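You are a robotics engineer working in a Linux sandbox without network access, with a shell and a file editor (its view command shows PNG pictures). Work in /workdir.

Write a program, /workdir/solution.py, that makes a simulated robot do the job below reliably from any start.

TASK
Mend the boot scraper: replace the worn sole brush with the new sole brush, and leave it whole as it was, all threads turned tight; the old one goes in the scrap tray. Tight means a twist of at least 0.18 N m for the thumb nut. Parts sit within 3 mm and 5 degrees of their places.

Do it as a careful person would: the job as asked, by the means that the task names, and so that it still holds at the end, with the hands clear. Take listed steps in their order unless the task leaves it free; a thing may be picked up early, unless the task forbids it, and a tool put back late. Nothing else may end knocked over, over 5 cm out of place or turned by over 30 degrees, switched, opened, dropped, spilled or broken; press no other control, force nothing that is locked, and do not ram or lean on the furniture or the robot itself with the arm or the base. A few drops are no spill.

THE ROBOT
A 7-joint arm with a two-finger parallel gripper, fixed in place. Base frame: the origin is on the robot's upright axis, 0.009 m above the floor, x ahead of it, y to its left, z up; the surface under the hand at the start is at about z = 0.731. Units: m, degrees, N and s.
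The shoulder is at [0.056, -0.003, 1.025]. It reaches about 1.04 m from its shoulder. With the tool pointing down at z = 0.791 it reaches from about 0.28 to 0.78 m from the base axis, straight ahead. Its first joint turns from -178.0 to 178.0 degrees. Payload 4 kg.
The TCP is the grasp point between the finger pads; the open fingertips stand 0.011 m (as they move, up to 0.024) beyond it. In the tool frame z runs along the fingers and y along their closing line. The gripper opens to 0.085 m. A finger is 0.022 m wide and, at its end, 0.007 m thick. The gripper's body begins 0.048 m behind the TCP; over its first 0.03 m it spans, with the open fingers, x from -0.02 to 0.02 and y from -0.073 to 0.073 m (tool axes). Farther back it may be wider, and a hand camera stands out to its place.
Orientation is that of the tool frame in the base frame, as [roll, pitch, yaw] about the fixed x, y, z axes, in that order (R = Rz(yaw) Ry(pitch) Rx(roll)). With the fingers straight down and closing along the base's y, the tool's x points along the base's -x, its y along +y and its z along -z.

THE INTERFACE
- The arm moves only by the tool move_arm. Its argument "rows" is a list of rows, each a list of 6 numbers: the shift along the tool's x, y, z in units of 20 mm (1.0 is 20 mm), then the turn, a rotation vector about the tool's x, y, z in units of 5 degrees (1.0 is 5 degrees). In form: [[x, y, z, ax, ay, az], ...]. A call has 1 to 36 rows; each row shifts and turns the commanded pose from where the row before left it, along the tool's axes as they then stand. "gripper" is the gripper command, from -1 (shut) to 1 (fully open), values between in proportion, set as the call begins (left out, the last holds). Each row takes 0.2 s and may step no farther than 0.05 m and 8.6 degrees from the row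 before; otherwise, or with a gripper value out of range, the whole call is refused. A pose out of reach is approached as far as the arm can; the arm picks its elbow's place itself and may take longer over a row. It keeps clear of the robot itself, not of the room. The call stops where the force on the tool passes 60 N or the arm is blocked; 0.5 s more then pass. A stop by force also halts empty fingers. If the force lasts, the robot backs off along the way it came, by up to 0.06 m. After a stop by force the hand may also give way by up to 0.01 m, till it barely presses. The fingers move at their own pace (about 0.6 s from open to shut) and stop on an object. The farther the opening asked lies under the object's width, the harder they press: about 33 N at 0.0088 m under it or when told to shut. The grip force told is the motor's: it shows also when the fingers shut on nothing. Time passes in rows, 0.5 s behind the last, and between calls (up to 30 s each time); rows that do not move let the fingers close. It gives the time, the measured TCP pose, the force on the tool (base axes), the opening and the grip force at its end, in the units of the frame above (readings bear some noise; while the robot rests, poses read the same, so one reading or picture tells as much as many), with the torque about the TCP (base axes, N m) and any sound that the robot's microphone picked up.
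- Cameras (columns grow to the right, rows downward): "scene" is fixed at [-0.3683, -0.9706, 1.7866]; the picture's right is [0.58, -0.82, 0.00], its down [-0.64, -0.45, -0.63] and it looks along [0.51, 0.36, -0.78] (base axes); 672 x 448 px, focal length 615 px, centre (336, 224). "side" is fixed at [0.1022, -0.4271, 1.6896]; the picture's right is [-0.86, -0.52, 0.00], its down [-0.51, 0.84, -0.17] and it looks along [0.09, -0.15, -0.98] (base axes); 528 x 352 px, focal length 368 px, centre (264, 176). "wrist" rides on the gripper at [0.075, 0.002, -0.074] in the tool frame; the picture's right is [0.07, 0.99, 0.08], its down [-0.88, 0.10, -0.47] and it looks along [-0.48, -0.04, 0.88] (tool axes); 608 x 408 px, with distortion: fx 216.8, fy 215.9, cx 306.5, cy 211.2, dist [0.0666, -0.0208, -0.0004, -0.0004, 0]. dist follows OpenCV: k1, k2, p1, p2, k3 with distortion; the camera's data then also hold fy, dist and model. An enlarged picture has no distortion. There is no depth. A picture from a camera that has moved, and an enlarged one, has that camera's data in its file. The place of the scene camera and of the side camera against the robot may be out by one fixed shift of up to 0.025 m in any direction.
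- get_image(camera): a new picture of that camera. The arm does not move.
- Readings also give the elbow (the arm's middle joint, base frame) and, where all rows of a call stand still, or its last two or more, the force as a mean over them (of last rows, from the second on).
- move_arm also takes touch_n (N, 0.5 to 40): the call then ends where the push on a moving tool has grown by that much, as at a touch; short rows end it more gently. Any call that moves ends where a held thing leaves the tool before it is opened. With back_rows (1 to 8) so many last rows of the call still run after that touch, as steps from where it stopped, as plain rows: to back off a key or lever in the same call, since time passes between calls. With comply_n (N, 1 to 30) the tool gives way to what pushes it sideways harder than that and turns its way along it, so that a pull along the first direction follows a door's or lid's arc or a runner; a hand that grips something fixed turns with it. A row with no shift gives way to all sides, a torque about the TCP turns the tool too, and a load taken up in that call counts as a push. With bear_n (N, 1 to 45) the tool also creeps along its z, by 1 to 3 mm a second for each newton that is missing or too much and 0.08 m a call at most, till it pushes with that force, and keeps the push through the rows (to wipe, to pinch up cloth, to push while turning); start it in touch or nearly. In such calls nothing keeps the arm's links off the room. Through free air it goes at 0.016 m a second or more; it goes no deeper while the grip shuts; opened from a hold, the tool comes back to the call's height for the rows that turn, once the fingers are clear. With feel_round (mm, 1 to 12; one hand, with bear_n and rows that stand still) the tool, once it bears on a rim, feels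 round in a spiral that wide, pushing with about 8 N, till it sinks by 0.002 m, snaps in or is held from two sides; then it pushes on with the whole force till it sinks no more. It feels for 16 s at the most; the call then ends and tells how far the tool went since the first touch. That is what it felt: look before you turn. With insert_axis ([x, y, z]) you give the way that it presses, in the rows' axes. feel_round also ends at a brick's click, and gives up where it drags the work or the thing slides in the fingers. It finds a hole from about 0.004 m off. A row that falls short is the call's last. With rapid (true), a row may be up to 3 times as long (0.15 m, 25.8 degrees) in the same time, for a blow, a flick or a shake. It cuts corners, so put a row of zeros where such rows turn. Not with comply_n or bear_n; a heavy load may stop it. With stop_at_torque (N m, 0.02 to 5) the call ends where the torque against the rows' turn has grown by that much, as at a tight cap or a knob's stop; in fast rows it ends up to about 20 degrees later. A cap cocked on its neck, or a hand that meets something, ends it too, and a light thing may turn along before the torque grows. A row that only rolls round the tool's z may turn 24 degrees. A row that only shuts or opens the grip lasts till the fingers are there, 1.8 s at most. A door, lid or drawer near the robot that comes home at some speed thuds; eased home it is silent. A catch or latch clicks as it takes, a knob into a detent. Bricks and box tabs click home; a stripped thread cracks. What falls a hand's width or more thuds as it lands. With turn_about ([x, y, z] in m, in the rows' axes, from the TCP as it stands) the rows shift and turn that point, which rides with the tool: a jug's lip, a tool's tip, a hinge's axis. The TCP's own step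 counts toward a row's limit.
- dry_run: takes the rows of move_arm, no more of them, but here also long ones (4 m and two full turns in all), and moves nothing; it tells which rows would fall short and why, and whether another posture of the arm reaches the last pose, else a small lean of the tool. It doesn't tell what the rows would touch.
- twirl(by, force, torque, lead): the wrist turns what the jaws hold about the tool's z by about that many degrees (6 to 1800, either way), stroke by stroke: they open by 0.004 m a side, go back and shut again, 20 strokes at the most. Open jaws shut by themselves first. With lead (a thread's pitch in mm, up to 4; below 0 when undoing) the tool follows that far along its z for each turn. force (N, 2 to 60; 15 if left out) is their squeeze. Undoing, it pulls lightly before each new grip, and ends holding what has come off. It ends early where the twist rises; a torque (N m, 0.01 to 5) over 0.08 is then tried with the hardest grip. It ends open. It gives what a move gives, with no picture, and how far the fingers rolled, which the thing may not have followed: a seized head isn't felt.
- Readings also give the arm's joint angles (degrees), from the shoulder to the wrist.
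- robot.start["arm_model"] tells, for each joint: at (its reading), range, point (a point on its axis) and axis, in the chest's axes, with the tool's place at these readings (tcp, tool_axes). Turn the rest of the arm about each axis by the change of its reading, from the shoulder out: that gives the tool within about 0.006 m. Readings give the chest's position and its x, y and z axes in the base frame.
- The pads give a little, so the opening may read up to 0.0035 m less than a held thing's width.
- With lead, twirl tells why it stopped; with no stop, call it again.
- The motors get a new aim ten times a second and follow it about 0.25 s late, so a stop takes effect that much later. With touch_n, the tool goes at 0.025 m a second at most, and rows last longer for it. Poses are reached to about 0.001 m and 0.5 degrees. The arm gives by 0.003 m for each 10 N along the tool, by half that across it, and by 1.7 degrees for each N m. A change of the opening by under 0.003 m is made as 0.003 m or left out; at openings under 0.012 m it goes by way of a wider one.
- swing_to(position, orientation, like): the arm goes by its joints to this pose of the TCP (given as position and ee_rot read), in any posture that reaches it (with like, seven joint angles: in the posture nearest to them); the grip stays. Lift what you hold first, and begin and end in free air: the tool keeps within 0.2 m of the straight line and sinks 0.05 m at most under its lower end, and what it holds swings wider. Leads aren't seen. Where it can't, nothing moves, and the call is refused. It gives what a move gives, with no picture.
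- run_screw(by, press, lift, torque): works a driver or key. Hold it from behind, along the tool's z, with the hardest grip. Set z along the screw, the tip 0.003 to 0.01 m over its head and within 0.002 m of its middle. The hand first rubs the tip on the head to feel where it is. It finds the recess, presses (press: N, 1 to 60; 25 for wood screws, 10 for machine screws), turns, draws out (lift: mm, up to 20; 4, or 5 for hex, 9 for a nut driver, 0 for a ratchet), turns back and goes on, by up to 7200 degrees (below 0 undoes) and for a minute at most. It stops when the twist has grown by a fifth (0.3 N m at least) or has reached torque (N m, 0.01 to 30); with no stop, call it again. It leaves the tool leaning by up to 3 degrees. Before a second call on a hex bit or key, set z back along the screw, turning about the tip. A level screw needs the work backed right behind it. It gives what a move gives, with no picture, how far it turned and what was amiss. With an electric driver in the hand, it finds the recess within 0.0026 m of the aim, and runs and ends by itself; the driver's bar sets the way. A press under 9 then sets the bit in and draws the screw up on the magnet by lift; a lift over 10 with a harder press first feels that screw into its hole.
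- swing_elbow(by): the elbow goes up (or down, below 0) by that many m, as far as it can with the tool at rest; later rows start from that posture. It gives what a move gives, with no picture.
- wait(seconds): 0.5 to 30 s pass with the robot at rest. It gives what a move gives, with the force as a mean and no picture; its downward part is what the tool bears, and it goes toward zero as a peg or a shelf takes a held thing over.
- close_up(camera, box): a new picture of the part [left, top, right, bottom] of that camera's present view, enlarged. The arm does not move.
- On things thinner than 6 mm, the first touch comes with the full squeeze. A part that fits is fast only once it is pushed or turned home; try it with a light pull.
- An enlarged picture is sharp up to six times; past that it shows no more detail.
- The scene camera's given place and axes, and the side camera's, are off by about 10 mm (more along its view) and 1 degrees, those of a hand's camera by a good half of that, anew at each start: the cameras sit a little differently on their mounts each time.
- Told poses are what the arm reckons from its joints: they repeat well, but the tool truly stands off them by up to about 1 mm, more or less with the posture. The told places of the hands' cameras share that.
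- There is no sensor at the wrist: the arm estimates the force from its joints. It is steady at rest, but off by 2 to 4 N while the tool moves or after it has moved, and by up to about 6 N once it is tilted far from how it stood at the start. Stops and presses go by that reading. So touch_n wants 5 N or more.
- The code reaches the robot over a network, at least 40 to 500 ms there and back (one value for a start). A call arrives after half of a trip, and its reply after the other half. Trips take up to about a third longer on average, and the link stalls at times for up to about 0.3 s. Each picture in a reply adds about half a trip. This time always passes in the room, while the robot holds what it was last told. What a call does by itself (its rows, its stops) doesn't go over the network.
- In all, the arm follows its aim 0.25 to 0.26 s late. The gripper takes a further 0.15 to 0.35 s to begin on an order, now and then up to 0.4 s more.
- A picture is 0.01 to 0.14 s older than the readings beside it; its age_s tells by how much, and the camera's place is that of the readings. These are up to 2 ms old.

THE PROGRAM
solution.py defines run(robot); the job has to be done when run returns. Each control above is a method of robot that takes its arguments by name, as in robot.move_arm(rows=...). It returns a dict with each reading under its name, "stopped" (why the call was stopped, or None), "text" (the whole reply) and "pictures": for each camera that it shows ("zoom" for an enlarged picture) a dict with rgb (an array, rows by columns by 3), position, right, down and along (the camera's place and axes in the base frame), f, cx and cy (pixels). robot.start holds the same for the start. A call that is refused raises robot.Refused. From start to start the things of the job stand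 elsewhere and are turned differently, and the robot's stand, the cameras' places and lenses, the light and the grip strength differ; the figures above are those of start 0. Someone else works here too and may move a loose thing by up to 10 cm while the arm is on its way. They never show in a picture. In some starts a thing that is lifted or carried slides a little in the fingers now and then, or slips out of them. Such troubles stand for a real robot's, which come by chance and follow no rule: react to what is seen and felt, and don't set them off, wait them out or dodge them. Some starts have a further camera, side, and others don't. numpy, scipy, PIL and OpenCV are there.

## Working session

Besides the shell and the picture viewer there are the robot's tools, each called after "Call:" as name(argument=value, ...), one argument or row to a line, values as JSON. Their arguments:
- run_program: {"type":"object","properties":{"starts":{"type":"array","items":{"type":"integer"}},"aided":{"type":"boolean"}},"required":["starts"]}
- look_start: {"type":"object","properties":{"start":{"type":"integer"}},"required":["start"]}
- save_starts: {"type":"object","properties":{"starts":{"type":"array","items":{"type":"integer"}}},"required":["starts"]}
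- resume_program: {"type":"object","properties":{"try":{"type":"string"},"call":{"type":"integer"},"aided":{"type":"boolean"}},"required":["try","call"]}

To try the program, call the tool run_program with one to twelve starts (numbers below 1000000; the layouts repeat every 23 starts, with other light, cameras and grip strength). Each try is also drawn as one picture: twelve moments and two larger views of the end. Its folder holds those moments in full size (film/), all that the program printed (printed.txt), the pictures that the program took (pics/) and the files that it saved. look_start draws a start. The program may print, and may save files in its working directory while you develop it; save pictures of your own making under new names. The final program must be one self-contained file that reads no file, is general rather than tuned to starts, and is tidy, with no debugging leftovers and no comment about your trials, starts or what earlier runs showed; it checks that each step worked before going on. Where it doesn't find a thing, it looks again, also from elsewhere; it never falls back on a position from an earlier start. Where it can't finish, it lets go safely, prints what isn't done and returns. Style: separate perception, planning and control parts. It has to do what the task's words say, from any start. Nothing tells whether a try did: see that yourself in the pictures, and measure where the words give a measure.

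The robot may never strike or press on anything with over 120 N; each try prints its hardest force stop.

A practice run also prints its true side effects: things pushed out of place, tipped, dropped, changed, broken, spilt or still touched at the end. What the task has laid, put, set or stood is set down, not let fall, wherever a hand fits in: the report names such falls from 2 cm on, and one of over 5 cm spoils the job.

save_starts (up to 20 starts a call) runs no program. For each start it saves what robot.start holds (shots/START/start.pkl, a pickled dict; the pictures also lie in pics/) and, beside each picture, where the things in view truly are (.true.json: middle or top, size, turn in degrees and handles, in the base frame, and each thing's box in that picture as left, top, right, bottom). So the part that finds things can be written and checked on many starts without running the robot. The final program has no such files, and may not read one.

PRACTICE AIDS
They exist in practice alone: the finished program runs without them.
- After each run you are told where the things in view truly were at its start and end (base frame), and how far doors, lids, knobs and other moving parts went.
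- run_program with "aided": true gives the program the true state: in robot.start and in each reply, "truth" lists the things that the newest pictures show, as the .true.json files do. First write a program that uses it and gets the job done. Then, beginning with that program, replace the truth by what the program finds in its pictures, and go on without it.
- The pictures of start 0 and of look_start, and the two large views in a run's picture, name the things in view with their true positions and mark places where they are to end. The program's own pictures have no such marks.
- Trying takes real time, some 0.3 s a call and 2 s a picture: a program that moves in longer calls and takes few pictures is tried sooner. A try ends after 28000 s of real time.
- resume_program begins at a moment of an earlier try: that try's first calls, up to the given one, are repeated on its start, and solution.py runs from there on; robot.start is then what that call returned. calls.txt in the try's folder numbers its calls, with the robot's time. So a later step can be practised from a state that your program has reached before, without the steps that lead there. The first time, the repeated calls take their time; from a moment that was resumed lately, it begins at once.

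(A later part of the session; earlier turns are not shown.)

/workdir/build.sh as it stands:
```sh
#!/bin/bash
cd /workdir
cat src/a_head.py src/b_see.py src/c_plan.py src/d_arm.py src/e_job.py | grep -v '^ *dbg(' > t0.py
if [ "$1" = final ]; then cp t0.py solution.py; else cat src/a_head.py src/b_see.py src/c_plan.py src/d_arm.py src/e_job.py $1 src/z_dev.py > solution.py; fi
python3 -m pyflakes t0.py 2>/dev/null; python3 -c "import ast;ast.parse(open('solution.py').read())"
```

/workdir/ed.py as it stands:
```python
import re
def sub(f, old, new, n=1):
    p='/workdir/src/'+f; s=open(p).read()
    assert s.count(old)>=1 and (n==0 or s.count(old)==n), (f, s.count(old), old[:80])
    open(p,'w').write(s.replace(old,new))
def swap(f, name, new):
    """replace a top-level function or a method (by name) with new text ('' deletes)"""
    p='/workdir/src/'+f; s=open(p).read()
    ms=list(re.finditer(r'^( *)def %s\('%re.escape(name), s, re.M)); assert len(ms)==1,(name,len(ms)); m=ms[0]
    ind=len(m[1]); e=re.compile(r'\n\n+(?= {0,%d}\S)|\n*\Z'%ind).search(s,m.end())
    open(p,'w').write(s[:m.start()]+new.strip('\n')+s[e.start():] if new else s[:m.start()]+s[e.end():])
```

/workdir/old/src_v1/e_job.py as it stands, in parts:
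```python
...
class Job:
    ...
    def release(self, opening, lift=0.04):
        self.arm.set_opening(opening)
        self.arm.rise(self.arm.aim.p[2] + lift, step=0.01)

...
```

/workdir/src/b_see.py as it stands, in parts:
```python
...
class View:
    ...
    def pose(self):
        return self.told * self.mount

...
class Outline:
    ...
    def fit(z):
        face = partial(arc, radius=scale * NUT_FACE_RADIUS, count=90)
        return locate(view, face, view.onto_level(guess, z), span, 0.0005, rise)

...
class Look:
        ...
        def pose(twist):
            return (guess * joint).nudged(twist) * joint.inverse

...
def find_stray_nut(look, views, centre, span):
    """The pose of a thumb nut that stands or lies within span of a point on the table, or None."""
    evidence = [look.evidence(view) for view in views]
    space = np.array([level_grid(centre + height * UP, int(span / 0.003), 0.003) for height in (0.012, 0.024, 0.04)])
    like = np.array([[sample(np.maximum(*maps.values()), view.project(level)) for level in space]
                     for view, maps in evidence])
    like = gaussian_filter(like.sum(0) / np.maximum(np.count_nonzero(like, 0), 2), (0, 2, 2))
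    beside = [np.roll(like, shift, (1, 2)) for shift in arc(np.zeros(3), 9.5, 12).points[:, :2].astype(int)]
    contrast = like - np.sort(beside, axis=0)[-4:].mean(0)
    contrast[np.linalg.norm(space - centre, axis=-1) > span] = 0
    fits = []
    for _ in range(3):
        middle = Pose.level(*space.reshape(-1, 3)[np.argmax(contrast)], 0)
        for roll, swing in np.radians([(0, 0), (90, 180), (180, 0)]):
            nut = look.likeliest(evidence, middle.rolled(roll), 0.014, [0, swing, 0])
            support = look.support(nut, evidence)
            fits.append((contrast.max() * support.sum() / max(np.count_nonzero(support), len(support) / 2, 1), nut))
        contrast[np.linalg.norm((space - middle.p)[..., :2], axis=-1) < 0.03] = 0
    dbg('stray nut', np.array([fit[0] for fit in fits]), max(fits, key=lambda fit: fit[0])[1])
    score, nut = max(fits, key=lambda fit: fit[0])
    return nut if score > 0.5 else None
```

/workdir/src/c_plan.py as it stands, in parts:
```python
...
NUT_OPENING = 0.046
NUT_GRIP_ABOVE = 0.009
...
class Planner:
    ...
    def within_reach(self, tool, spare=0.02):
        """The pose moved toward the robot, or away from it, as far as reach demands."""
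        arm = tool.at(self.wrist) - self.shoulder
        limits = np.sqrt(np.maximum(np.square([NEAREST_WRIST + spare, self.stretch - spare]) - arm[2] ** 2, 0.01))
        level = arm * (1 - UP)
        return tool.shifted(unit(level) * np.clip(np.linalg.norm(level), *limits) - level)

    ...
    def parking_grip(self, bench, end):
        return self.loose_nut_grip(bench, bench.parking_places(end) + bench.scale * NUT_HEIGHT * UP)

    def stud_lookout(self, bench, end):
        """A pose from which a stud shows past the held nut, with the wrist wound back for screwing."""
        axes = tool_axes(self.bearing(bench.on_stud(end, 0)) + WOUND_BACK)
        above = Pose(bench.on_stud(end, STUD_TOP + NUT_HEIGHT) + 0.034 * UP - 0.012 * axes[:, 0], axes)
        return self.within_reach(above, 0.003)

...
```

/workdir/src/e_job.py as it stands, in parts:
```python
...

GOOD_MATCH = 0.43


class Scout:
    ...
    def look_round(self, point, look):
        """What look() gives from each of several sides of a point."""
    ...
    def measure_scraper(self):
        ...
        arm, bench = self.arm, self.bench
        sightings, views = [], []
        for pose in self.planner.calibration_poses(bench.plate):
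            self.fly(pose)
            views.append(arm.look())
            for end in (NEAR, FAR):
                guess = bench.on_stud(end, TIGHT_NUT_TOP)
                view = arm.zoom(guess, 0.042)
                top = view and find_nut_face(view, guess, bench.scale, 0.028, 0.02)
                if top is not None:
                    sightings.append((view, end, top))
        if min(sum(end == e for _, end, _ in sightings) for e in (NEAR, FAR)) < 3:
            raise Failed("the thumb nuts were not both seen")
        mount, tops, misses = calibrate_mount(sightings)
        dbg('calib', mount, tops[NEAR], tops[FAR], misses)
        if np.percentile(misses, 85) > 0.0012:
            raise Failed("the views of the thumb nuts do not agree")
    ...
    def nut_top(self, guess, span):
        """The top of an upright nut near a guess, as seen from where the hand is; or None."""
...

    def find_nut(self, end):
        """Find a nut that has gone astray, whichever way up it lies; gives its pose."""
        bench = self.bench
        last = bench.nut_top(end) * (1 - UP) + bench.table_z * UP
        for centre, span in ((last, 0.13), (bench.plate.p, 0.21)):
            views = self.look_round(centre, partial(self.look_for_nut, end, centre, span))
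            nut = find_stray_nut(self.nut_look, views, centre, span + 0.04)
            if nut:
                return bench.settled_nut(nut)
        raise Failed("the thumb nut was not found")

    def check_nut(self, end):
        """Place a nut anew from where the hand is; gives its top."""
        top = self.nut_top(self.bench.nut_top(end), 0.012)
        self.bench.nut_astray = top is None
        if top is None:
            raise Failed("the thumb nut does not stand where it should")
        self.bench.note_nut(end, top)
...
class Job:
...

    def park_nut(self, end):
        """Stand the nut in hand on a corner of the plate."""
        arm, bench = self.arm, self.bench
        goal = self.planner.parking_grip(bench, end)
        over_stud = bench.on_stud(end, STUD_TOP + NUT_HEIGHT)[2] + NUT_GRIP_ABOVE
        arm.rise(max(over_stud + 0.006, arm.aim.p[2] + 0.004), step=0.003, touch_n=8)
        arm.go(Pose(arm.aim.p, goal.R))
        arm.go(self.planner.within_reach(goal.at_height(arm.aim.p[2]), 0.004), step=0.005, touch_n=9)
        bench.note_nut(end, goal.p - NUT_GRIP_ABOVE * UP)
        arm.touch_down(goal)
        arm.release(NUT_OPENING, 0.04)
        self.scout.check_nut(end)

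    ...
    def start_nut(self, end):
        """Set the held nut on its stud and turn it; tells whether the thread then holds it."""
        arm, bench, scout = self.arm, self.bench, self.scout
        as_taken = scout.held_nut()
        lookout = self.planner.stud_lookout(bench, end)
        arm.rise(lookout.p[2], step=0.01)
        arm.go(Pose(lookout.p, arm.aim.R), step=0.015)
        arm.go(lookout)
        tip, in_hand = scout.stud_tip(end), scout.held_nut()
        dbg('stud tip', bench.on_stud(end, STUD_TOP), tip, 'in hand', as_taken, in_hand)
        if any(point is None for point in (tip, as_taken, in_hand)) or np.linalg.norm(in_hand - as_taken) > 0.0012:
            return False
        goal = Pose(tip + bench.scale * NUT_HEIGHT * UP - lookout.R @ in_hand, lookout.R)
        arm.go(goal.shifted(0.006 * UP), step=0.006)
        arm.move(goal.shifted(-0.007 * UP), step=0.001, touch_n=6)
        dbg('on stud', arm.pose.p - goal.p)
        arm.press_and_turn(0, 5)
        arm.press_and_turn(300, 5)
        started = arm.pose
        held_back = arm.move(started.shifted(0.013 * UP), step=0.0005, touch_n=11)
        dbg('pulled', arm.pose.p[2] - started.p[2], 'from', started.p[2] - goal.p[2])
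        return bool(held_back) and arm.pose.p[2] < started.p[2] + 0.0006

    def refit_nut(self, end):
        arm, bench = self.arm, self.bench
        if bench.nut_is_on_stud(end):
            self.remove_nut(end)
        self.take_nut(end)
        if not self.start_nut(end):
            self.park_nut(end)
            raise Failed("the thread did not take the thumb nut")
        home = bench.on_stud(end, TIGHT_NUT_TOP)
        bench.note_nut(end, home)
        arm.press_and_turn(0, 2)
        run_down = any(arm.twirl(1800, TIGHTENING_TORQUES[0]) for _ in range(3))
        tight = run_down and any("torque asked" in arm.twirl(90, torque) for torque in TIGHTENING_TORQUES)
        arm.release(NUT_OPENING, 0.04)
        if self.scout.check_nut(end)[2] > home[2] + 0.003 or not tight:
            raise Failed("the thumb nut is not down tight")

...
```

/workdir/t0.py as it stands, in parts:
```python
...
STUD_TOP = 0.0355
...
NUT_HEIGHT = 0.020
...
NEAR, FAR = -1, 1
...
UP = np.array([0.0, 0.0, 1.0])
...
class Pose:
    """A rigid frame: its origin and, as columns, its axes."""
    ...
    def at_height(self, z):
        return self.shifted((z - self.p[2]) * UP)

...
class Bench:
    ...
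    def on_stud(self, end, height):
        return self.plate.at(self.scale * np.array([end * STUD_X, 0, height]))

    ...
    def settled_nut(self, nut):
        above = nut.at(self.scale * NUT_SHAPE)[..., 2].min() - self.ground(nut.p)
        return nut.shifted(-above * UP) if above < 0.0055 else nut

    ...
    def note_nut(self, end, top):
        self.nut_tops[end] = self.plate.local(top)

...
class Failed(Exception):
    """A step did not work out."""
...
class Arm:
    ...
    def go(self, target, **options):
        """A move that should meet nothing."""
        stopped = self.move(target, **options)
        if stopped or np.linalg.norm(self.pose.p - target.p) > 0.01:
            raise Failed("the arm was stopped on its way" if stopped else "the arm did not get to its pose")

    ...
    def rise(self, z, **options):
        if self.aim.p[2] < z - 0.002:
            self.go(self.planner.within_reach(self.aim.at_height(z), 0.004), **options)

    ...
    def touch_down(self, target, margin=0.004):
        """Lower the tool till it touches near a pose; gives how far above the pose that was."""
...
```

```bash
cd /workdir && python - <<'E'
from ed import *
sub('b_see.py','''"""The pose of a thumb nut that stands or lies within span of a point on the table, or None."""''','''"""The likeliest thumb nut that stands or lies within span of a point on the table: its score and its pose."""''')
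sub('b_see.py','''    score, nut = max(fits, key=lambda fit: fit[0])
    return nut if score > 0.5 else None
''','''    return max(fits, key=lambda fit: fit[0])
''')
swap('e_job.py','find_nut','''    def find_nut(self, end):
        """Find a nut that has gone astray, whichever way up it lies; gives its pose."""
        bench = self.bench

        def seek(point, span):
            centre = np.array([*point[:2], bench.table_z])
            views = self.look_round(centre, partial(self.look_for_nut, end, centre, span))
            return find_stray_nut(self.nut_look, views, centre, span + 0.04)

        for place in ((bench.nut_top(end), 0.13), (bench.plate.p, 0.21)):
            score, nut = seek(*place)
            if 0.1 < score < GOOD_NUT_MATCH:
                score, nut = seek(nut.p, 0.06)
            if score >= GOOD_NUT_MATCH:
                return bench.settled_nut(nut)
        raise Failed("the thumb nut was not found")
''')
sub('e_job.py','GOOD_MATCH = 0.43\n','GOOD_MATCH = 0.43\nGOOD_NUT_MATCH = 0.5\n')
sub('e_job.py','for _ in range(3))\n        tight','for _ in range(7))\n        tight')
swap('e_job.py','park_nut','''    def carry_nut(self, end, goal):
        """Take the nut in hand across to above a tool pose, no higher than it needs to clear its stud."""
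        arm = self.arm
        over_stud = self.bench.on_stud(end, STUD_TOP + NUT_HEIGHT)[2] + NUT_GRIP_ABOVE
        arm.rise(over_stud + 0.006, step=0.003, touch_n=8)
        arm.go(self.planner.within_reach(goal.at_height(arm.aim.p[2]), 0.004), step=0.005, touch_n=9)

    def park_nut(self, end):
        """Stand the nut in hand on a corner of the plate."""
        arm, bench = self.arm, self.bench
        goal = self.planner.parking_grip(bench, end)
        arm.rise(max(self.planner.nut_carry_height(bench), arm.aim.p[2] + 0.004), step=0.003, touch_n=8)
        arm.go(Pose(arm.aim.p, goal.R))
        self.carry_nut(goal.p)
        bench.note_nut(end, goal.p - NUT_GRIP_ABOVE * UP)
        arm.touch_down(goal)
        arm.release(NUT_OPENING, 0.04)
        self.scout.check_nut(end)
''')
swap('e_job.py','carry_nut','''    def carry_nut(self, point):
        """Take the nut in hand straight across to above a point, feeling for anything in its way."""
        aim = self.arm.aim
        self.arm.go(self.planner.within_reach(Pose(point, aim.R).at_height(aim.p[2]), 0.004), step=0.005, touch_n=10)
''')
sub('e_job.py','''        arm.rise(lookout.p[2], step=0.01)
        arm.go(Pose(lookout.p, arm.aim.R), step=0.015)
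        arm.go(lookout)
''','''        arm.rise(self.planner.nut_carry_height(bench), step=0.01)
        self.carry_nut(lookout.p)
        arm.go(Pose(arm.aim.p, lookout.R))
        arm.go(lookout, step=0.01)
''')
sub('c_plan.py','''    def stud_lookout(self''','''    def nut_carry_height(self, bench):
        """The tool's height at which a held nut just clears a stud."""
        return bench.on_stud(NEAR, STUD_TOP + NUT_HEIGHT)[2] + NUT_GRIP_ABOVE + 0.006

    def stud_lookout(self''')
E
./build.sh; python -c "import solution"; grep -n "def carry_nut" -A50 src/e_job.py | head -60; grep -h "start_nut" runs/023_start116[2-5]/trace.txt | grep move_arm | sed -e 's/ M\[[^]]*\]//' -e 's/, /,/g' | head -8 | cut -c1-250
```

```text
383:    def carry_nut(self, point):
384-        """Take the nut in hand straight across to above a point, feeling for anything in its way."""
385-        aim = self.arm.aim
386-        self.arm.go(self.planner.within_reach(Pose(point, aim.R).at_height(aim.p[2]), 0.004), step=0.005, touch_n=10)
387-
388-    def park_nut(self, end):
389-        """Stand the nut in hand on a corner of the plate."""
390-        arm, bench = self.arm, self.bench
391-        goal = self.planner.parking_grip(bench, end)
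392-        arm.rise(max(self.planner.nut_carry_height(bench), arm.aim.p[2] + 0.004), step=0.003, touch_n=8)
393-        arm.go(Pose(arm.aim.p, goal.R))
394-        self.carry_nut(goal.p)
395-        bench.note_nut(end, goal.p - NUT_GRIP_ABOVE * UP)
396-        arm.touch_down(goal)
397-        arm.release(NUT_OPENING, 0.04)
398-        self.scout.check_nut(end)
399-
400-    def remove_nut(self, end):
401-        arm = self.arm
402-        self.take_nut(end)
403-        if self.bench.nut_is_on_stud(end):
404-            if not any(arm.twirl(-720, UNDOING_TORQUE) and arm.holding for _ in range(8)):
405-                raise Failed("the thumb nut did not come off")
406-        self.park_nut(end)
407-
408-    def start_nut(self, end):
409-        """Set the held nut on its stud and turn it; tells whether the thread then holds it."""
410-        arm, bench, scout = self.arm, self.bench, self.scout
411-        as_taken = scout.held_nut()
412-        lookout = self.planner.stud_lookout(bench, end)
413-        arm.rise(self.planner.nut_carry_height(bench), step=0.01)
414-        self.carry_nut(lookout.p)
415-        arm.go(Pose(arm.aim.p, lookout.R))
416-        arm.go(lookout, step=0.01)
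417-        tip, in_hand = scout.stud_tip(end), scout.held_nut()
418-        dbg('stud tip', bench.on_stud(end, STUD_TOP), tip, 'in hand', as_taken, in_hand)
419-        if any(point is None for point in (tip, as_taken, in_hand)) or np.linalg.norm(in_hand - as_taken) > 0.0012:
420-            return False
421-        goal = Pose(tip + bench.scale * NUT_HEIGHT * UP - lookout.R @ in_hand, lookout.R)
422-        arm.go(goal.shifted(0.006 * UP), step=0.006)
423-        arm.move(goal.shifted(-0.007 * UP), step=0.001, touch_n=6)
424-        dbg('on stud', arm.pose.p - goal.p)
425-        arm.press_and_turn(0, 5)
426-        arm.press_and_turn(300, 5)
427-        started = arm.pose
428-        held_back = arm.move(started.shifted(0.013 * UP), step=0.0005, touch_n=11)
429-        dbg('pulled', arm.pose.p[2] - started.p[2], 'from', started.p[2] - goal.p[2])
430-        return bool(held_back) and arm.pose.p[2] < started.p[2] + 0.0006
431-
432-    def refit_nut(self, end):
433-        arm, bench = self.arm, self.bench
206 w734 refit_nut/start_nut/rise/send move_arm {'rows': 8} t755.4 [0.2892,-0.6399,0.8207] [-179.9,0.2,-85.5] F[1.0,0.3,-0.1] w0.0276 g36.0 j[-63,64,24,42,-22,77,-6] 
207 w736 refit_nut/start_nut/send move_arm {'rows': 8} t757.6 [0.2312,-0.6995,0.8203] [-179.9,0.2,-85.5] F[2.1,1.3,1.2] w0.0276 g36.1 j[-74,75,23,16,-22,90,-6] 
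208 w743 refit_nut/start_nut/send move_arm {'rows': 25} t763.1 [0.2312,-0.7001,0.821] [-180.0,0.4,74.1] F[1.6,0.5,1.3] w0.0276 g36.1 j[-75,74,9,18,-8,88,152] 
211 w746 refit_nut/start_nut/send move_arm {'rows': 6} t765.2 [0.2347,-0.6888,0.8019] [-179.9,0.2,74.5] F[1.2,-0.7,2.2] w0.0276 g35.5 j[-73,72,12,27,-11,82,153] 
212 w749 refit_nut/start_nut/send move_arm {'rows': 16,'touch_n': 6} t767.5 [0.2346,-0.6892,0.7952] [-179.9,0.1,74.5] F[0.4,-1.1,3.6] w0.0276 g35.7 j[-73,72,12,27,-11,81,153] stopped in row 9: the force on the tool changed by as much as was aske
213 w750 refit_nut/start_nut/press_and_turn/send move_arm {'rows': 3,'bear_n': 5} t768.7 [0.2346,-0.6892,0.7952] [-179.9,0.1,74.5] F[0.41,-0.97,4.39] w0.0276 g36.0 j[-73,72,12,27,-11,81,153] 
214 w772 refit_nut/start_nut/press_and_turn/send move_arm {'rows': 33,'bear_n': 5,'stop_at_torque': 0.4} t781.8 [0.2342,-0.6892,0.7941] [-180.0,0.1,134.2] F[0.9,-2.6,4.5] w0.0276 g36.0 j[-68,74,42,28,-40,84,-140] 
215 w777 refit_nut/start_nut/send move_arm {'rows': 15,'touch_n': 9} t785.4 [0.2342,-0.6892,0.7941] [179.9,0.1,134.2] F[1.6,-5.4,-3.3] w0.0276 g35.7 j[-68,74,42,28,-40,84,-140] 
```

```bash
cd /workdir && python - <<'E'
from ed import *
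sub('e_job.py','self.carry_nut(lookout.p)','self.carry_nut(bench.on_stud(end, STUD_TOP))')
E
cp -r src old/src_v5; ./build.sh; python -c "import solution"
```

```text
(no output)
```

Call:
run_program(
  starts=[2300,2301,2302,2303,2304,2305,2306,2307,2308,2309,2310,2311],
)

```text
start 2300: the program ran to its end; ended at 1103 s after 199 calls; force stops 0; side effects: none; picture: runs/028_start2300/film.png
truly, at the start (base frame, m): boot scraper middle [0.249, -0.543, 0.779], turned -135.0 degrees; new sole brush middle [0.142, -0.757, 0.752], turned 45.0 degrees; thumb nut middle [0.179, -0.474, 0.766], turned -135.0 degrees; thumb nut middle [0.319, -0.612, 0.768], turned -117.0 degrees; worn sole brush middle [0.249, -0.543, 0.76], turned -135.0 degrees; scrap tray top [0.361, -0.363, 0.735], turned -131.0 degrees; scrap tray middle [0.361, -0.363, 0.745], turned -131.0 degrees; long stud middle [0.469, -0.134, 0.754], turned -146.0 degrees; short stud middle [0.506, -0.109, 0.752], turned -146.0 degrees; cricket shoe middle [0.659, -0.139, 0.829], turned -131.0 degrees
truly, at the end (base frame, m): boot scraper middle [0.249, -0.542, 0.779], turned -135.0 degrees; new sole brush middle [0.249, -0.543, 0.76], turned 45.0 degrees; thumb nut middle [0.179, -0.473, 0.766], turned -115.0 degrees; thumb nut middle [0.319, -0.611, 0.766], turned -75.0 degrees; worn sole brush middle [0.361, -0.363, 0.756], turned -131.0 degrees; scrap tray top [0.361, -0.363, 0.735], turned -131.0 degrees; scrap tray middle [0.361, -0.363, 0.745], turned -131.0 degrees; nozzle middle [0.036, -0.791, 0.77], turned -77.0 degrees; leaflet middle [0.521, -0.729, 0.859], turned -119.0 degrees
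The boot scraper is mended.
wall 1014 s, 200 calls

start 2301: the program ran to its end; ended at 1179 s after 211 calls; force stops 0; side effects: none; picture: runs/028_start2301/film.png
truly, at the start (base frame, m): boot scraper middle [0.23, -0.543, 0.779], turned -128.0 degrees; new sole brush middle [0.143, -0.673, 0.753], turned -120.0 degrees; thumb nut middle [0.155, -0.484, 0.766], turned -2.0 degrees; thumb nut middle [0.305, -0.601, 0.767], turned 173.0 degrees; worn sole brush middle [0.23, -0.543, 0.76], turned -128.0 degrees; scrap tray top [0.356, -0.379, 0.736], turned -119.0 degrees
truly, at the end (base frame, m): boot scraper middle [0.23, -0.543, 0.779], turned -128.0 degrees; new sole brush middle [0.229, -0.543, 0.76], turned -128.0 degrees; thumb nut middle [0.155, -0.484, 0.766], turned -169.0 degrees; thumb nut middle [0.305, -0.601, 0.766], turned 4.0 degrees; worn sole brush middle [0.355, -0.379, 0.757], turned -119.0 degrees; scrap tray top [0.356, -0.379, 0.736], turned -119.0 degrees; scrap tray middle [0.356, -0.379, 0.746], turned -119.0 degrees; leaflet middle [0.548, -0.648, 0.87], turned -136.0 degrees; nozzle middle [0.14, -0.839, 0.77], turned -93.0 degrees; long stud middle [0.475, -0.147, 0.756], turned -107.0 degrees
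Could not take off the near thumb nut: the thumb nut is not between the fingers.
The boot scraper is mended.
wall 1146 s, 212 calls

start 2302: the program ran to its end; ended at 1190 s after 199 calls; force stops 0; side effects: none; picture: runs/028_start2302/film.png
truly, at the start (base frame, m): boot scraper middle [0.23, -0.567, 0.79], turned -148.0 degrees; new sole brush middle [0.064, -0.688, 0.763], turned -145.0 degrees; thumb nut middle [0.178, -0.483, 0.777], turned 4.0 degrees; thumb nut middle [0.282, -0.651, 0.778], turned -7.0 degrees; worn sole brush middle [0.23, -0.567, 0.77], turned -148.0 degrees; scrap tray top [0.398, -0.459, 0.745], turned -148.0 degrees
truly, at the end (base frame, m): boot scraper middle [0.23, -0.567, 0.79], turned -148.0 degrees; new sole brush middle [0.231, -0.566, 0.77], turned -148.0 degrees; thumb nut middle [0.178, -0.483, 0.776], turned -75.0 degrees; thumb nut middle [0.282, -0.65, 0.776], turned -79.0 degrees; worn sole brush middle [0.398, -0.46, 0.767], turned -148.0 degrees; scrap tray top [0.398, -0.459, 0.745], turned -148.0 degrees; scrap tray middle [0.398, -0.459, 0.755], turned -148.0 degrees; leaflet middle [0.377, -0.889, 0.866], turned -155.0 degrees; drip cup middle [-0.02, -0.827, 0.75], turned 170.0 degrees; long stud middle [0.53, -0.225, 0.764], turned -136.0 degrees; nozzle middle [0.043, -0.881, 0.777], turned -98.0 degrees
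The boot scraper is mended.
wall 1104 s, 200 calls

start 2303: the program ran to its end; ended at 944 s after 198 calls; force stops 0; side effects: none; picture: runs/028_start2303/film.png
truly, at the start (base frame, m): boot scraper middle [0.289, -0.597, 0.794], turned -120.0 degrees; new sole brush middle [0.145, -0.723, 0.767], turned -138.0 degrees; thumb nut middle [0.205, -0.549, 0.781], turned 43.0 degrees; thumb nut middle [0.372, -0.646, 0.781], turned -19.0 degrees; worn sole brush middle [0.289, -0.597, 0.775], turned -120.0 degrees; scrap tray top [0.422, -0.429, 0.75], turned -112.0 degrees; cricket shoe middle [0.653, -0.16, 0.844], turned -122.0 degrees; long stud middle [0.397, -0.148, 0.769], turned -125.0 degrees; short stud middle [0.422, -0.111, 0.767], turned -125.0 degrees; short stud middle [0.448, -0.074, 0.767], turned -125.0 degrees; long stud middle [0.474, -0.037, 0.769], turned -125.0 degrees; stud holder middle [0.448, -0.074, 0.754], turned -125.0 degrees; scrap tray middle [0.422, -0.429, 0.76], turned -112.0 degrees
truly, at the end (base frame, m): boot scraper middle [0.288, -0.597, 0.794], turned -120.0 degrees; new sole brush middle [0.288, -0.597, 0.775], turned -120.0 degrees; thumb nut middle [0.205, -0.548, 0.78], turned -78.0 degrees; thumb nut middle [0.372, -0.645, 0.78], turned -118.0 degrees; worn sole brush middle [0.422, -0.429, 0.771], turned -111.0 degrees; scrap tray top [0.422, -0.429, 0.75], turned -112.0 degrees; scrap tray middle [0.422, -0.429, 0.76], turned -112.0 degrees; nozzle middle [0.232, -0.893, 0.781], turned -137.0 degrees; leaflet middle [0.541, -0.831, 0.88], turned -116.0 degrees; long stud middle [0.397, -0.148, 0.769], turned -125.0 degrees; drip cup middle [0.032, -0.877, 0.756], turned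 -75.0 degrees
The boot scraper is mended.
wall 925 s, 199 calls

start 2304: the program ran to its end; ended at 975 s after 197 calls; force stops 0; side effects: none; picture: runs/028_start2304/film.png
truly, at the start (base frame, m): boot scraper middle [0.293, -0.591, 0.787], turned -127.0 degrees; new sole brush middle [0.23, -0.776, 0.761], turned 47.0 degrees; thumb nut middle [0.216, -0.533, 0.774], turned 18.0 degrees; thumb nut middle [0.37, -0.648, 0.776], turned 142.0 degrees; worn sole brush middle [0.293, -0.591, 0.768], turned -127.0 degrees; scrap tray top [0.44, -0.478, 0.744], turned -134.0 degrees
truly, at the end (base frame, m): boot scraper middle [0.293, -0.59, 0.787], turned -127.0 degrees; new sole brush middle [0.293, -0.59, 0.768], turned 53.0 degrees; thumb nut middle [0.216, -0.533, 0.774], turned -133.0 degrees; thumb nut middle [0.37, -0.647, 0.774], turned -3.0 degrees; worn sole brush middle [0.44, -0.479, 0.764], turned -134.0 degrees; scrap tray top [0.44, -0.478, 0.744], turned -134.0 degrees; scrap tray middle [0.44, -0.478, 0.753], turned -134.0 degrees; long stud middle [0.549, -0.265, 0.763], turned -123.0 degrees; drip cup middle [0.034, -0.853, 0.749], turned -146.0 degrees
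The boot scraper is mended.
wall 911 s, 198 calls

start 2305: the program ran to its end; ended at 1043 s after 197 calls; force stops 0; side effects: none; picture: runs/028_start2305/film.png
truly, at the start (base frame, m): boot scraper middle [0.214, -0.565, 0.791], turned -140.0 degrees; new sole brush middle [0.023, -0.686, 0.763], turned -161.0 degrees; thumb nut middle [0.149, -0.488, 0.778], turned 15.0 degrees; thumb nut middle [0.279, -0.642, 0.778], turned -153.0 degrees; worn sole brush middle [0.214, -0.565, 0.771], turned -140.0 degrees; scrap tray top [0.354, -0.444, 0.745], turned -135.0 degrees; scrap tray middle [0.354, -0.444, 0.755], turned -135.0 degrees; long stud middle [0.463, -0.187, 0.764], turned -153.0 degrees; short stud middle [0.503, -0.166, 0.762], turned -153.0 degrees
truly, at the end (base frame, m): boot scraper middle [0.214, -0.565, 0.791], turned -140.0 degrees; new sole brush middle [0.215, -0.566, 0.771], turned -140.0 degrees; thumb nut middle [0.15, -0.487, 0.777], turned -136.0 degrees; thumb nut middle [0.279, -0.642, 0.777], turned -126.0 degrees; worn sole brush middle [0.353, -0.445, 0.767], turned -135.0 degrees; scrap tray top [0.354, -0.444, 0.745], turned -135.0 degrees; scrap tray middle [0.354, -0.444, 0.755], turned -135.0 degrees; leaflet middle [0.464, -0.76, 0.864], turned -140.0 degrees; nozzle middle [-0.005, -0.842, 0.778], turned -123.0 degrees; air tube middle [0.011, -0.914, 0.816], turned -95.0 degrees
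The boot scraper is mended.
wall 957 s, 198 calls

start 2306: the program ran to its end; ended at 1216 s after 263 calls; force stops 0; side effects: none; picture: runs/028_start2306/film.png
truly, at the start (base frame, m): boot scraper middle [0.5, -0.368, 0.797], turned -109.0 degrees; new sole brush middle [0.489, -0.587, 0.769], turned 81.0 degrees; thumb nut middle [0.404, -0.335, 0.785], turned -114.0 degrees; thumb nut middle [0.596, -0.402, 0.784], turned -161.0 degrees; worn sole brush middle [0.5, -0.368, 0.777], turned -109.0 degrees; scrap tray top [0.532, -0.157, 0.751], turned -97.0 degrees; cricket shoe middle [0.637, 0.178, 0.845], turned -98.0 degrees; long stud middle [0.457, 0.135, 0.77], turned -112.0 degrees; short stud middle [0.474, 0.177, 0.768], turned -112.0 degrees; short stud middle [0.491, 0.219, 0.768], turned -112.0 degrees; stud holder middle [0.491, 0.219, 0.755], turned -112.0 degrees; long stud middle [0.508, 0.261, 0.77], turned -112.0 degrees; scrap tray middle [0.532, -0.157, 0.761], turned -97.0 degrees
truly, at the end (base frame, m): boot scraper middle [0.499, -0.367, 0.797], turned -109.0 degrees; new sole brush middle [0.499, -0.368, 0.777], turned 71.0 degrees; thumb nut middle [0.403, -0.334, 0.783], turned -74.0 degrees; thumb nut middle [0.596, -0.4, 0.783], turned -94.0 degrees; worn sole brush middle [0.531, -0.157, 0.773], turned -97.0 degrees; scrap tray top [0.532, -0.157, 0.751], turned -97.0 degrees; scrap tray middle [0.532, -0.157, 0.761], turned -97.0 degrees; leaflet middle [0.836, -0.312, 0.874], turned -93.0 degrees
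Could not screw the far thumb nut tight: the thread did not take the thumb nut.
Could not screw the far thumb nut tight: the thread did not take the thumb nut.
The boot scraper is mended.
wall 1172 s, 264 calls

start 2307: the program ran to its end; ended at 969 s after 225 calls; force stops 0; side effects: none; picture: runs/028_start2307/film.png
truly, at the start (base frame, m): boot scraper middle [0.256, -0.642, 0.791], turned -156.0 degrees; new sole brush middle [0.05, -0.705, 0.764], turned -126.0 degrees; thumb nut middle [0.215, -0.552, 0.778], turned 82.0 degrees; thumb nut middle [0.297, -0.733, 0.777], turned -156.0 degrees; worn sole brush middle [0.256, -0.642, 0.771], turned -156.0 degrees; scrap tray top [0.388, -0.484, 0.746], turned -138.0 degrees; long stud middle [0.498, -0.228, 0.765], turned -167.0 degrees; scrap tray middle [0.388, -0.484, 0.756], turned -138.0 degrees; short stud middle [0.542, -0.218, 0.763], turned -167.0 degrees; short stud middle [0.586, -0.208, 0.763], turned -167.0 degrees; stud holder middle [0.586, -0.208, 0.75], turned -167.0 degrees
truly, at the end (base frame, m): boot scraper middle [0.255, -0.64, 0.791], turned -156.0 degrees; new sole brush middle [0.254, -0.641, 0.771], turned -156.0 degrees; thumb nut middle [0.214, -0.55, 0.777], turned 133.0 degrees; thumb nut middle [0.295, -0.731, 0.777], turned -100.0 degrees; worn sole brush middle [0.387, -0.484, 0.767], turned -137.0 degrees; scrap tray top [0.388, -0.484, 0.746], turned -138.0 degrees; scrap tray middle [0.388, -0.484, 0.756], turned -138.0 degrees; leaflet middle [0.519, -0.82, 0.869], turned -129.0 degrees; nozzle middle [0.013, -0.881, 0.779], turned -169.0 degrees
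The boot scraper is mended.
wall 904 s, 226 calls

start 2308: the program ran to its end; ended at 1014 s after 197 calls; force stops 0; side effects: none; picture: runs/028_start2308/film.png
truly, at the start (base frame, m): boot scraper middle [0.154, -0.596, 0.783], turned -123.0 degrees; new sole brush middle [0.056, -0.791, 0.756], turned -129.0 degrees; thumb nut middle [0.07, -0.541, 0.771], turned 133.0 degrees; thumb nut middle [0.238, -0.65, 0.772], turned 120.0 degrees; worn sole brush middle [0.154, -0.596, 0.764], turned -123.0 degrees; scrap tray top [0.321, -0.461, 0.738], turned -140.0 degrees
truly, at the end (base frame, m): boot scraper middle [0.154, -0.595, 0.783], turned -123.0 degrees; new sole brush middle [0.154, -0.596, 0.764], turned -123.0 degrees; thumb nut middle [0.07, -0.541, 0.77], turned -175.0 degrees; thumb nut middle [0.238, -0.65, 0.77], turned 20.0 degrees; worn sole brush middle [0.321, -0.462, 0.76], turned -140.0 degrees; scrap tray top [0.321, -0.461, 0.738], turned -140.0 degrees; scrap tray middle [0.321, -0.461, 0.748], turned -140.0 degrees; leaflet middle [0.419, -0.833, 0.873], turned -140.0 degrees; drip cup middle [-0.079, -0.848, 0.742], turned 177.0 degrees; nozzle middle [-0.012, -0.916, 0.773], turned -168.0 degrees
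The boot scraper is mended.
wall 982 s, 198 calls

start 2309: the program ran to its end; ended at 1358 s after 283 calls; force stops 0; side effects: none; picture: runs/028_start2309/film.png
truly, at the start (base frame, m): boot scraper middle [0.138, -0.597, 0.781], turned -155.0 degrees; new sole brush middle [-0.008, -0.727, 0.754], turned 38.0 degrees; thumb nut middle [0.096, -0.507, 0.768], turned -155.0 degrees; thumb nut middle [0.179, -0.687, 0.768], turned -155.0 degrees; worn sole brush middle [0.138, -0.597, 0.762], turned -155.0 degrees; scrap tray top [0.334, -0.481, 0.736], turned -153.0 degrees; scrap tray middle [0.334, -0.481, 0.746], turned -153.0 degrees
truly, at the end (base frame, m): boot scraper middle [0.138, -0.596, 0.781], turned -155.0 degrees; new sole brush middle [0.138, -0.596, 0.762], turned 25.0 degrees; thumb nut middle [0.096, -0.506, 0.768], turned 161.0 degrees; thumb nut middle [0.18, -0.685, 0.768], turned 46.0 degrees; worn sole brush middle [0.334, -0.481, 0.758], turned -154.0 degrees; scrap tray top [0.334, -0.481, 0.736], turned -153.0 degrees; scrap tray middle [0.334, -0.481, 0.746], turned -153.0 degrees; leaflet middle [0.373, -0.783, 0.867], turned -143.0 degrees; nozzle middle [0.001, -0.862, 0.767], turned -115.0 degrees; drip cup middle [-0.117, -0.773, 0.742], turned -120.0 degrees; air tube middle [-0.095, -0.882, 0.808], turned -139.0 degrees
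Could not seat the new brush on the studs: the brush is not where it should be.
Could not screw the far thumb nut tight: the thread did not take the thumb nut.
Could not screw the far thumb nut tight: the thread did not take the thumb nut.
The boot scraper is mended.
wall 1191 s, 284 calls

start 2310: the program ran to its end; ended at 1032 s after 220 calls; force stops 0; side effects: none; picture: runs/028_start2310/film.png
truly, at the start (base frame, m): boot scraper middle [0.514, -0.496, 0.776], turned -72.0 degrees; new sole brush middle [0.472, -0.733, 0.75], turned -88.0 degrees; thumb nut middle [0.425, -0.525, 0.765], turned 143.0 degrees; thumb nut middle [0.604, -0.468, 0.765], turned 104.0 degrees; worn sole brush middle [0.514, -0.496, 0.758], turned -72.0 degrees; scrap tray top [0.562, -0.262, 0.734], turned -116.0 degrees
truly, at the end (base frame, m): boot scraper middle [0.514, -0.496, 0.776], turned -72.0 degrees; new sole brush middle [0.514, -0.496, 0.758], turned -72.0 degrees; thumb nut middle [0.424, -0.524, 0.763], turned 44.0 degrees; thumb nut middle [0.604, -0.467, 0.763], turned 7.0 degrees; worn sole brush middle [0.565, -0.264, 0.754], turned -115.0 degrees; scrap tray top [0.562, -0.262, 0.734], turned -116.0 degrees; scrap tray middle [0.562, -0.262, 0.743], turned -116.0 degrees; leaflet middle [0.818, -0.518, 0.867], turned -104.0 degrees; nozzle middle [0.557, -0.8, 0.766], turned -144.0 degrees; long stud middle [0.573, -0.03, 0.753], turned -82.0 degrees; drip cup middle [0.417, -0.838, 0.738], turned -138.0 degrees
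The boot scraper is mended.
wall 997 s, 221 calls

start 2311: the program ran to its end; ended at 986 s after 196 calls; force stops 0; side effects: none; picture: runs/028_start2311/film.png
truly, at the start (base frame, m): boot scraper middle [0.152, -0.567, 0.794], turned -135.0 degrees; new sole brush middle [0.033, -0.75, 0.768], turned -155.0 degrees; thumb nut middle [0.085, -0.5, 0.782], turned 129.0 degrees; thumb nut middle [0.22, -0.633, 0.781], turned -135.0 degrees; worn sole brush middle [0.152, -0.567, 0.775], turned -135.0 degrees; scrap tray top [0.287, -0.448, 0.751], turned -128.0 degrees; scrap tray middle [0.287, -0.448, 0.761], turned -128.0 degrees
truly, at the end (base frame, m): boot scraper middle [0.153, -0.566, 0.794], turned -135.0 degrees; new sole brush middle [0.152, -0.566, 0.775], turned -135.0 degrees; thumb nut middle [0.085, -0.499, 0.781], turned -74.0 degrees; thumb nut middle [0.22, -0.633, 0.781], turned -157.0 degrees; worn sole brush middle [0.288, -0.448, 0.772], turned -128.0 degrees; scrap tray top [0.287, -0.448, 0.751], turned -128.0 degrees; scrap tray middle [0.287, -0.448, 0.761], turned -128.0 degrees; leaflet middle [0.323, -0.829, 0.876], turned -128.0 degrees; nozzle middle [-0.011, -0.879, 0.782], turned -90.0 degrees
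The boot scraper is mended.
wall 925 s, 197 calls
```

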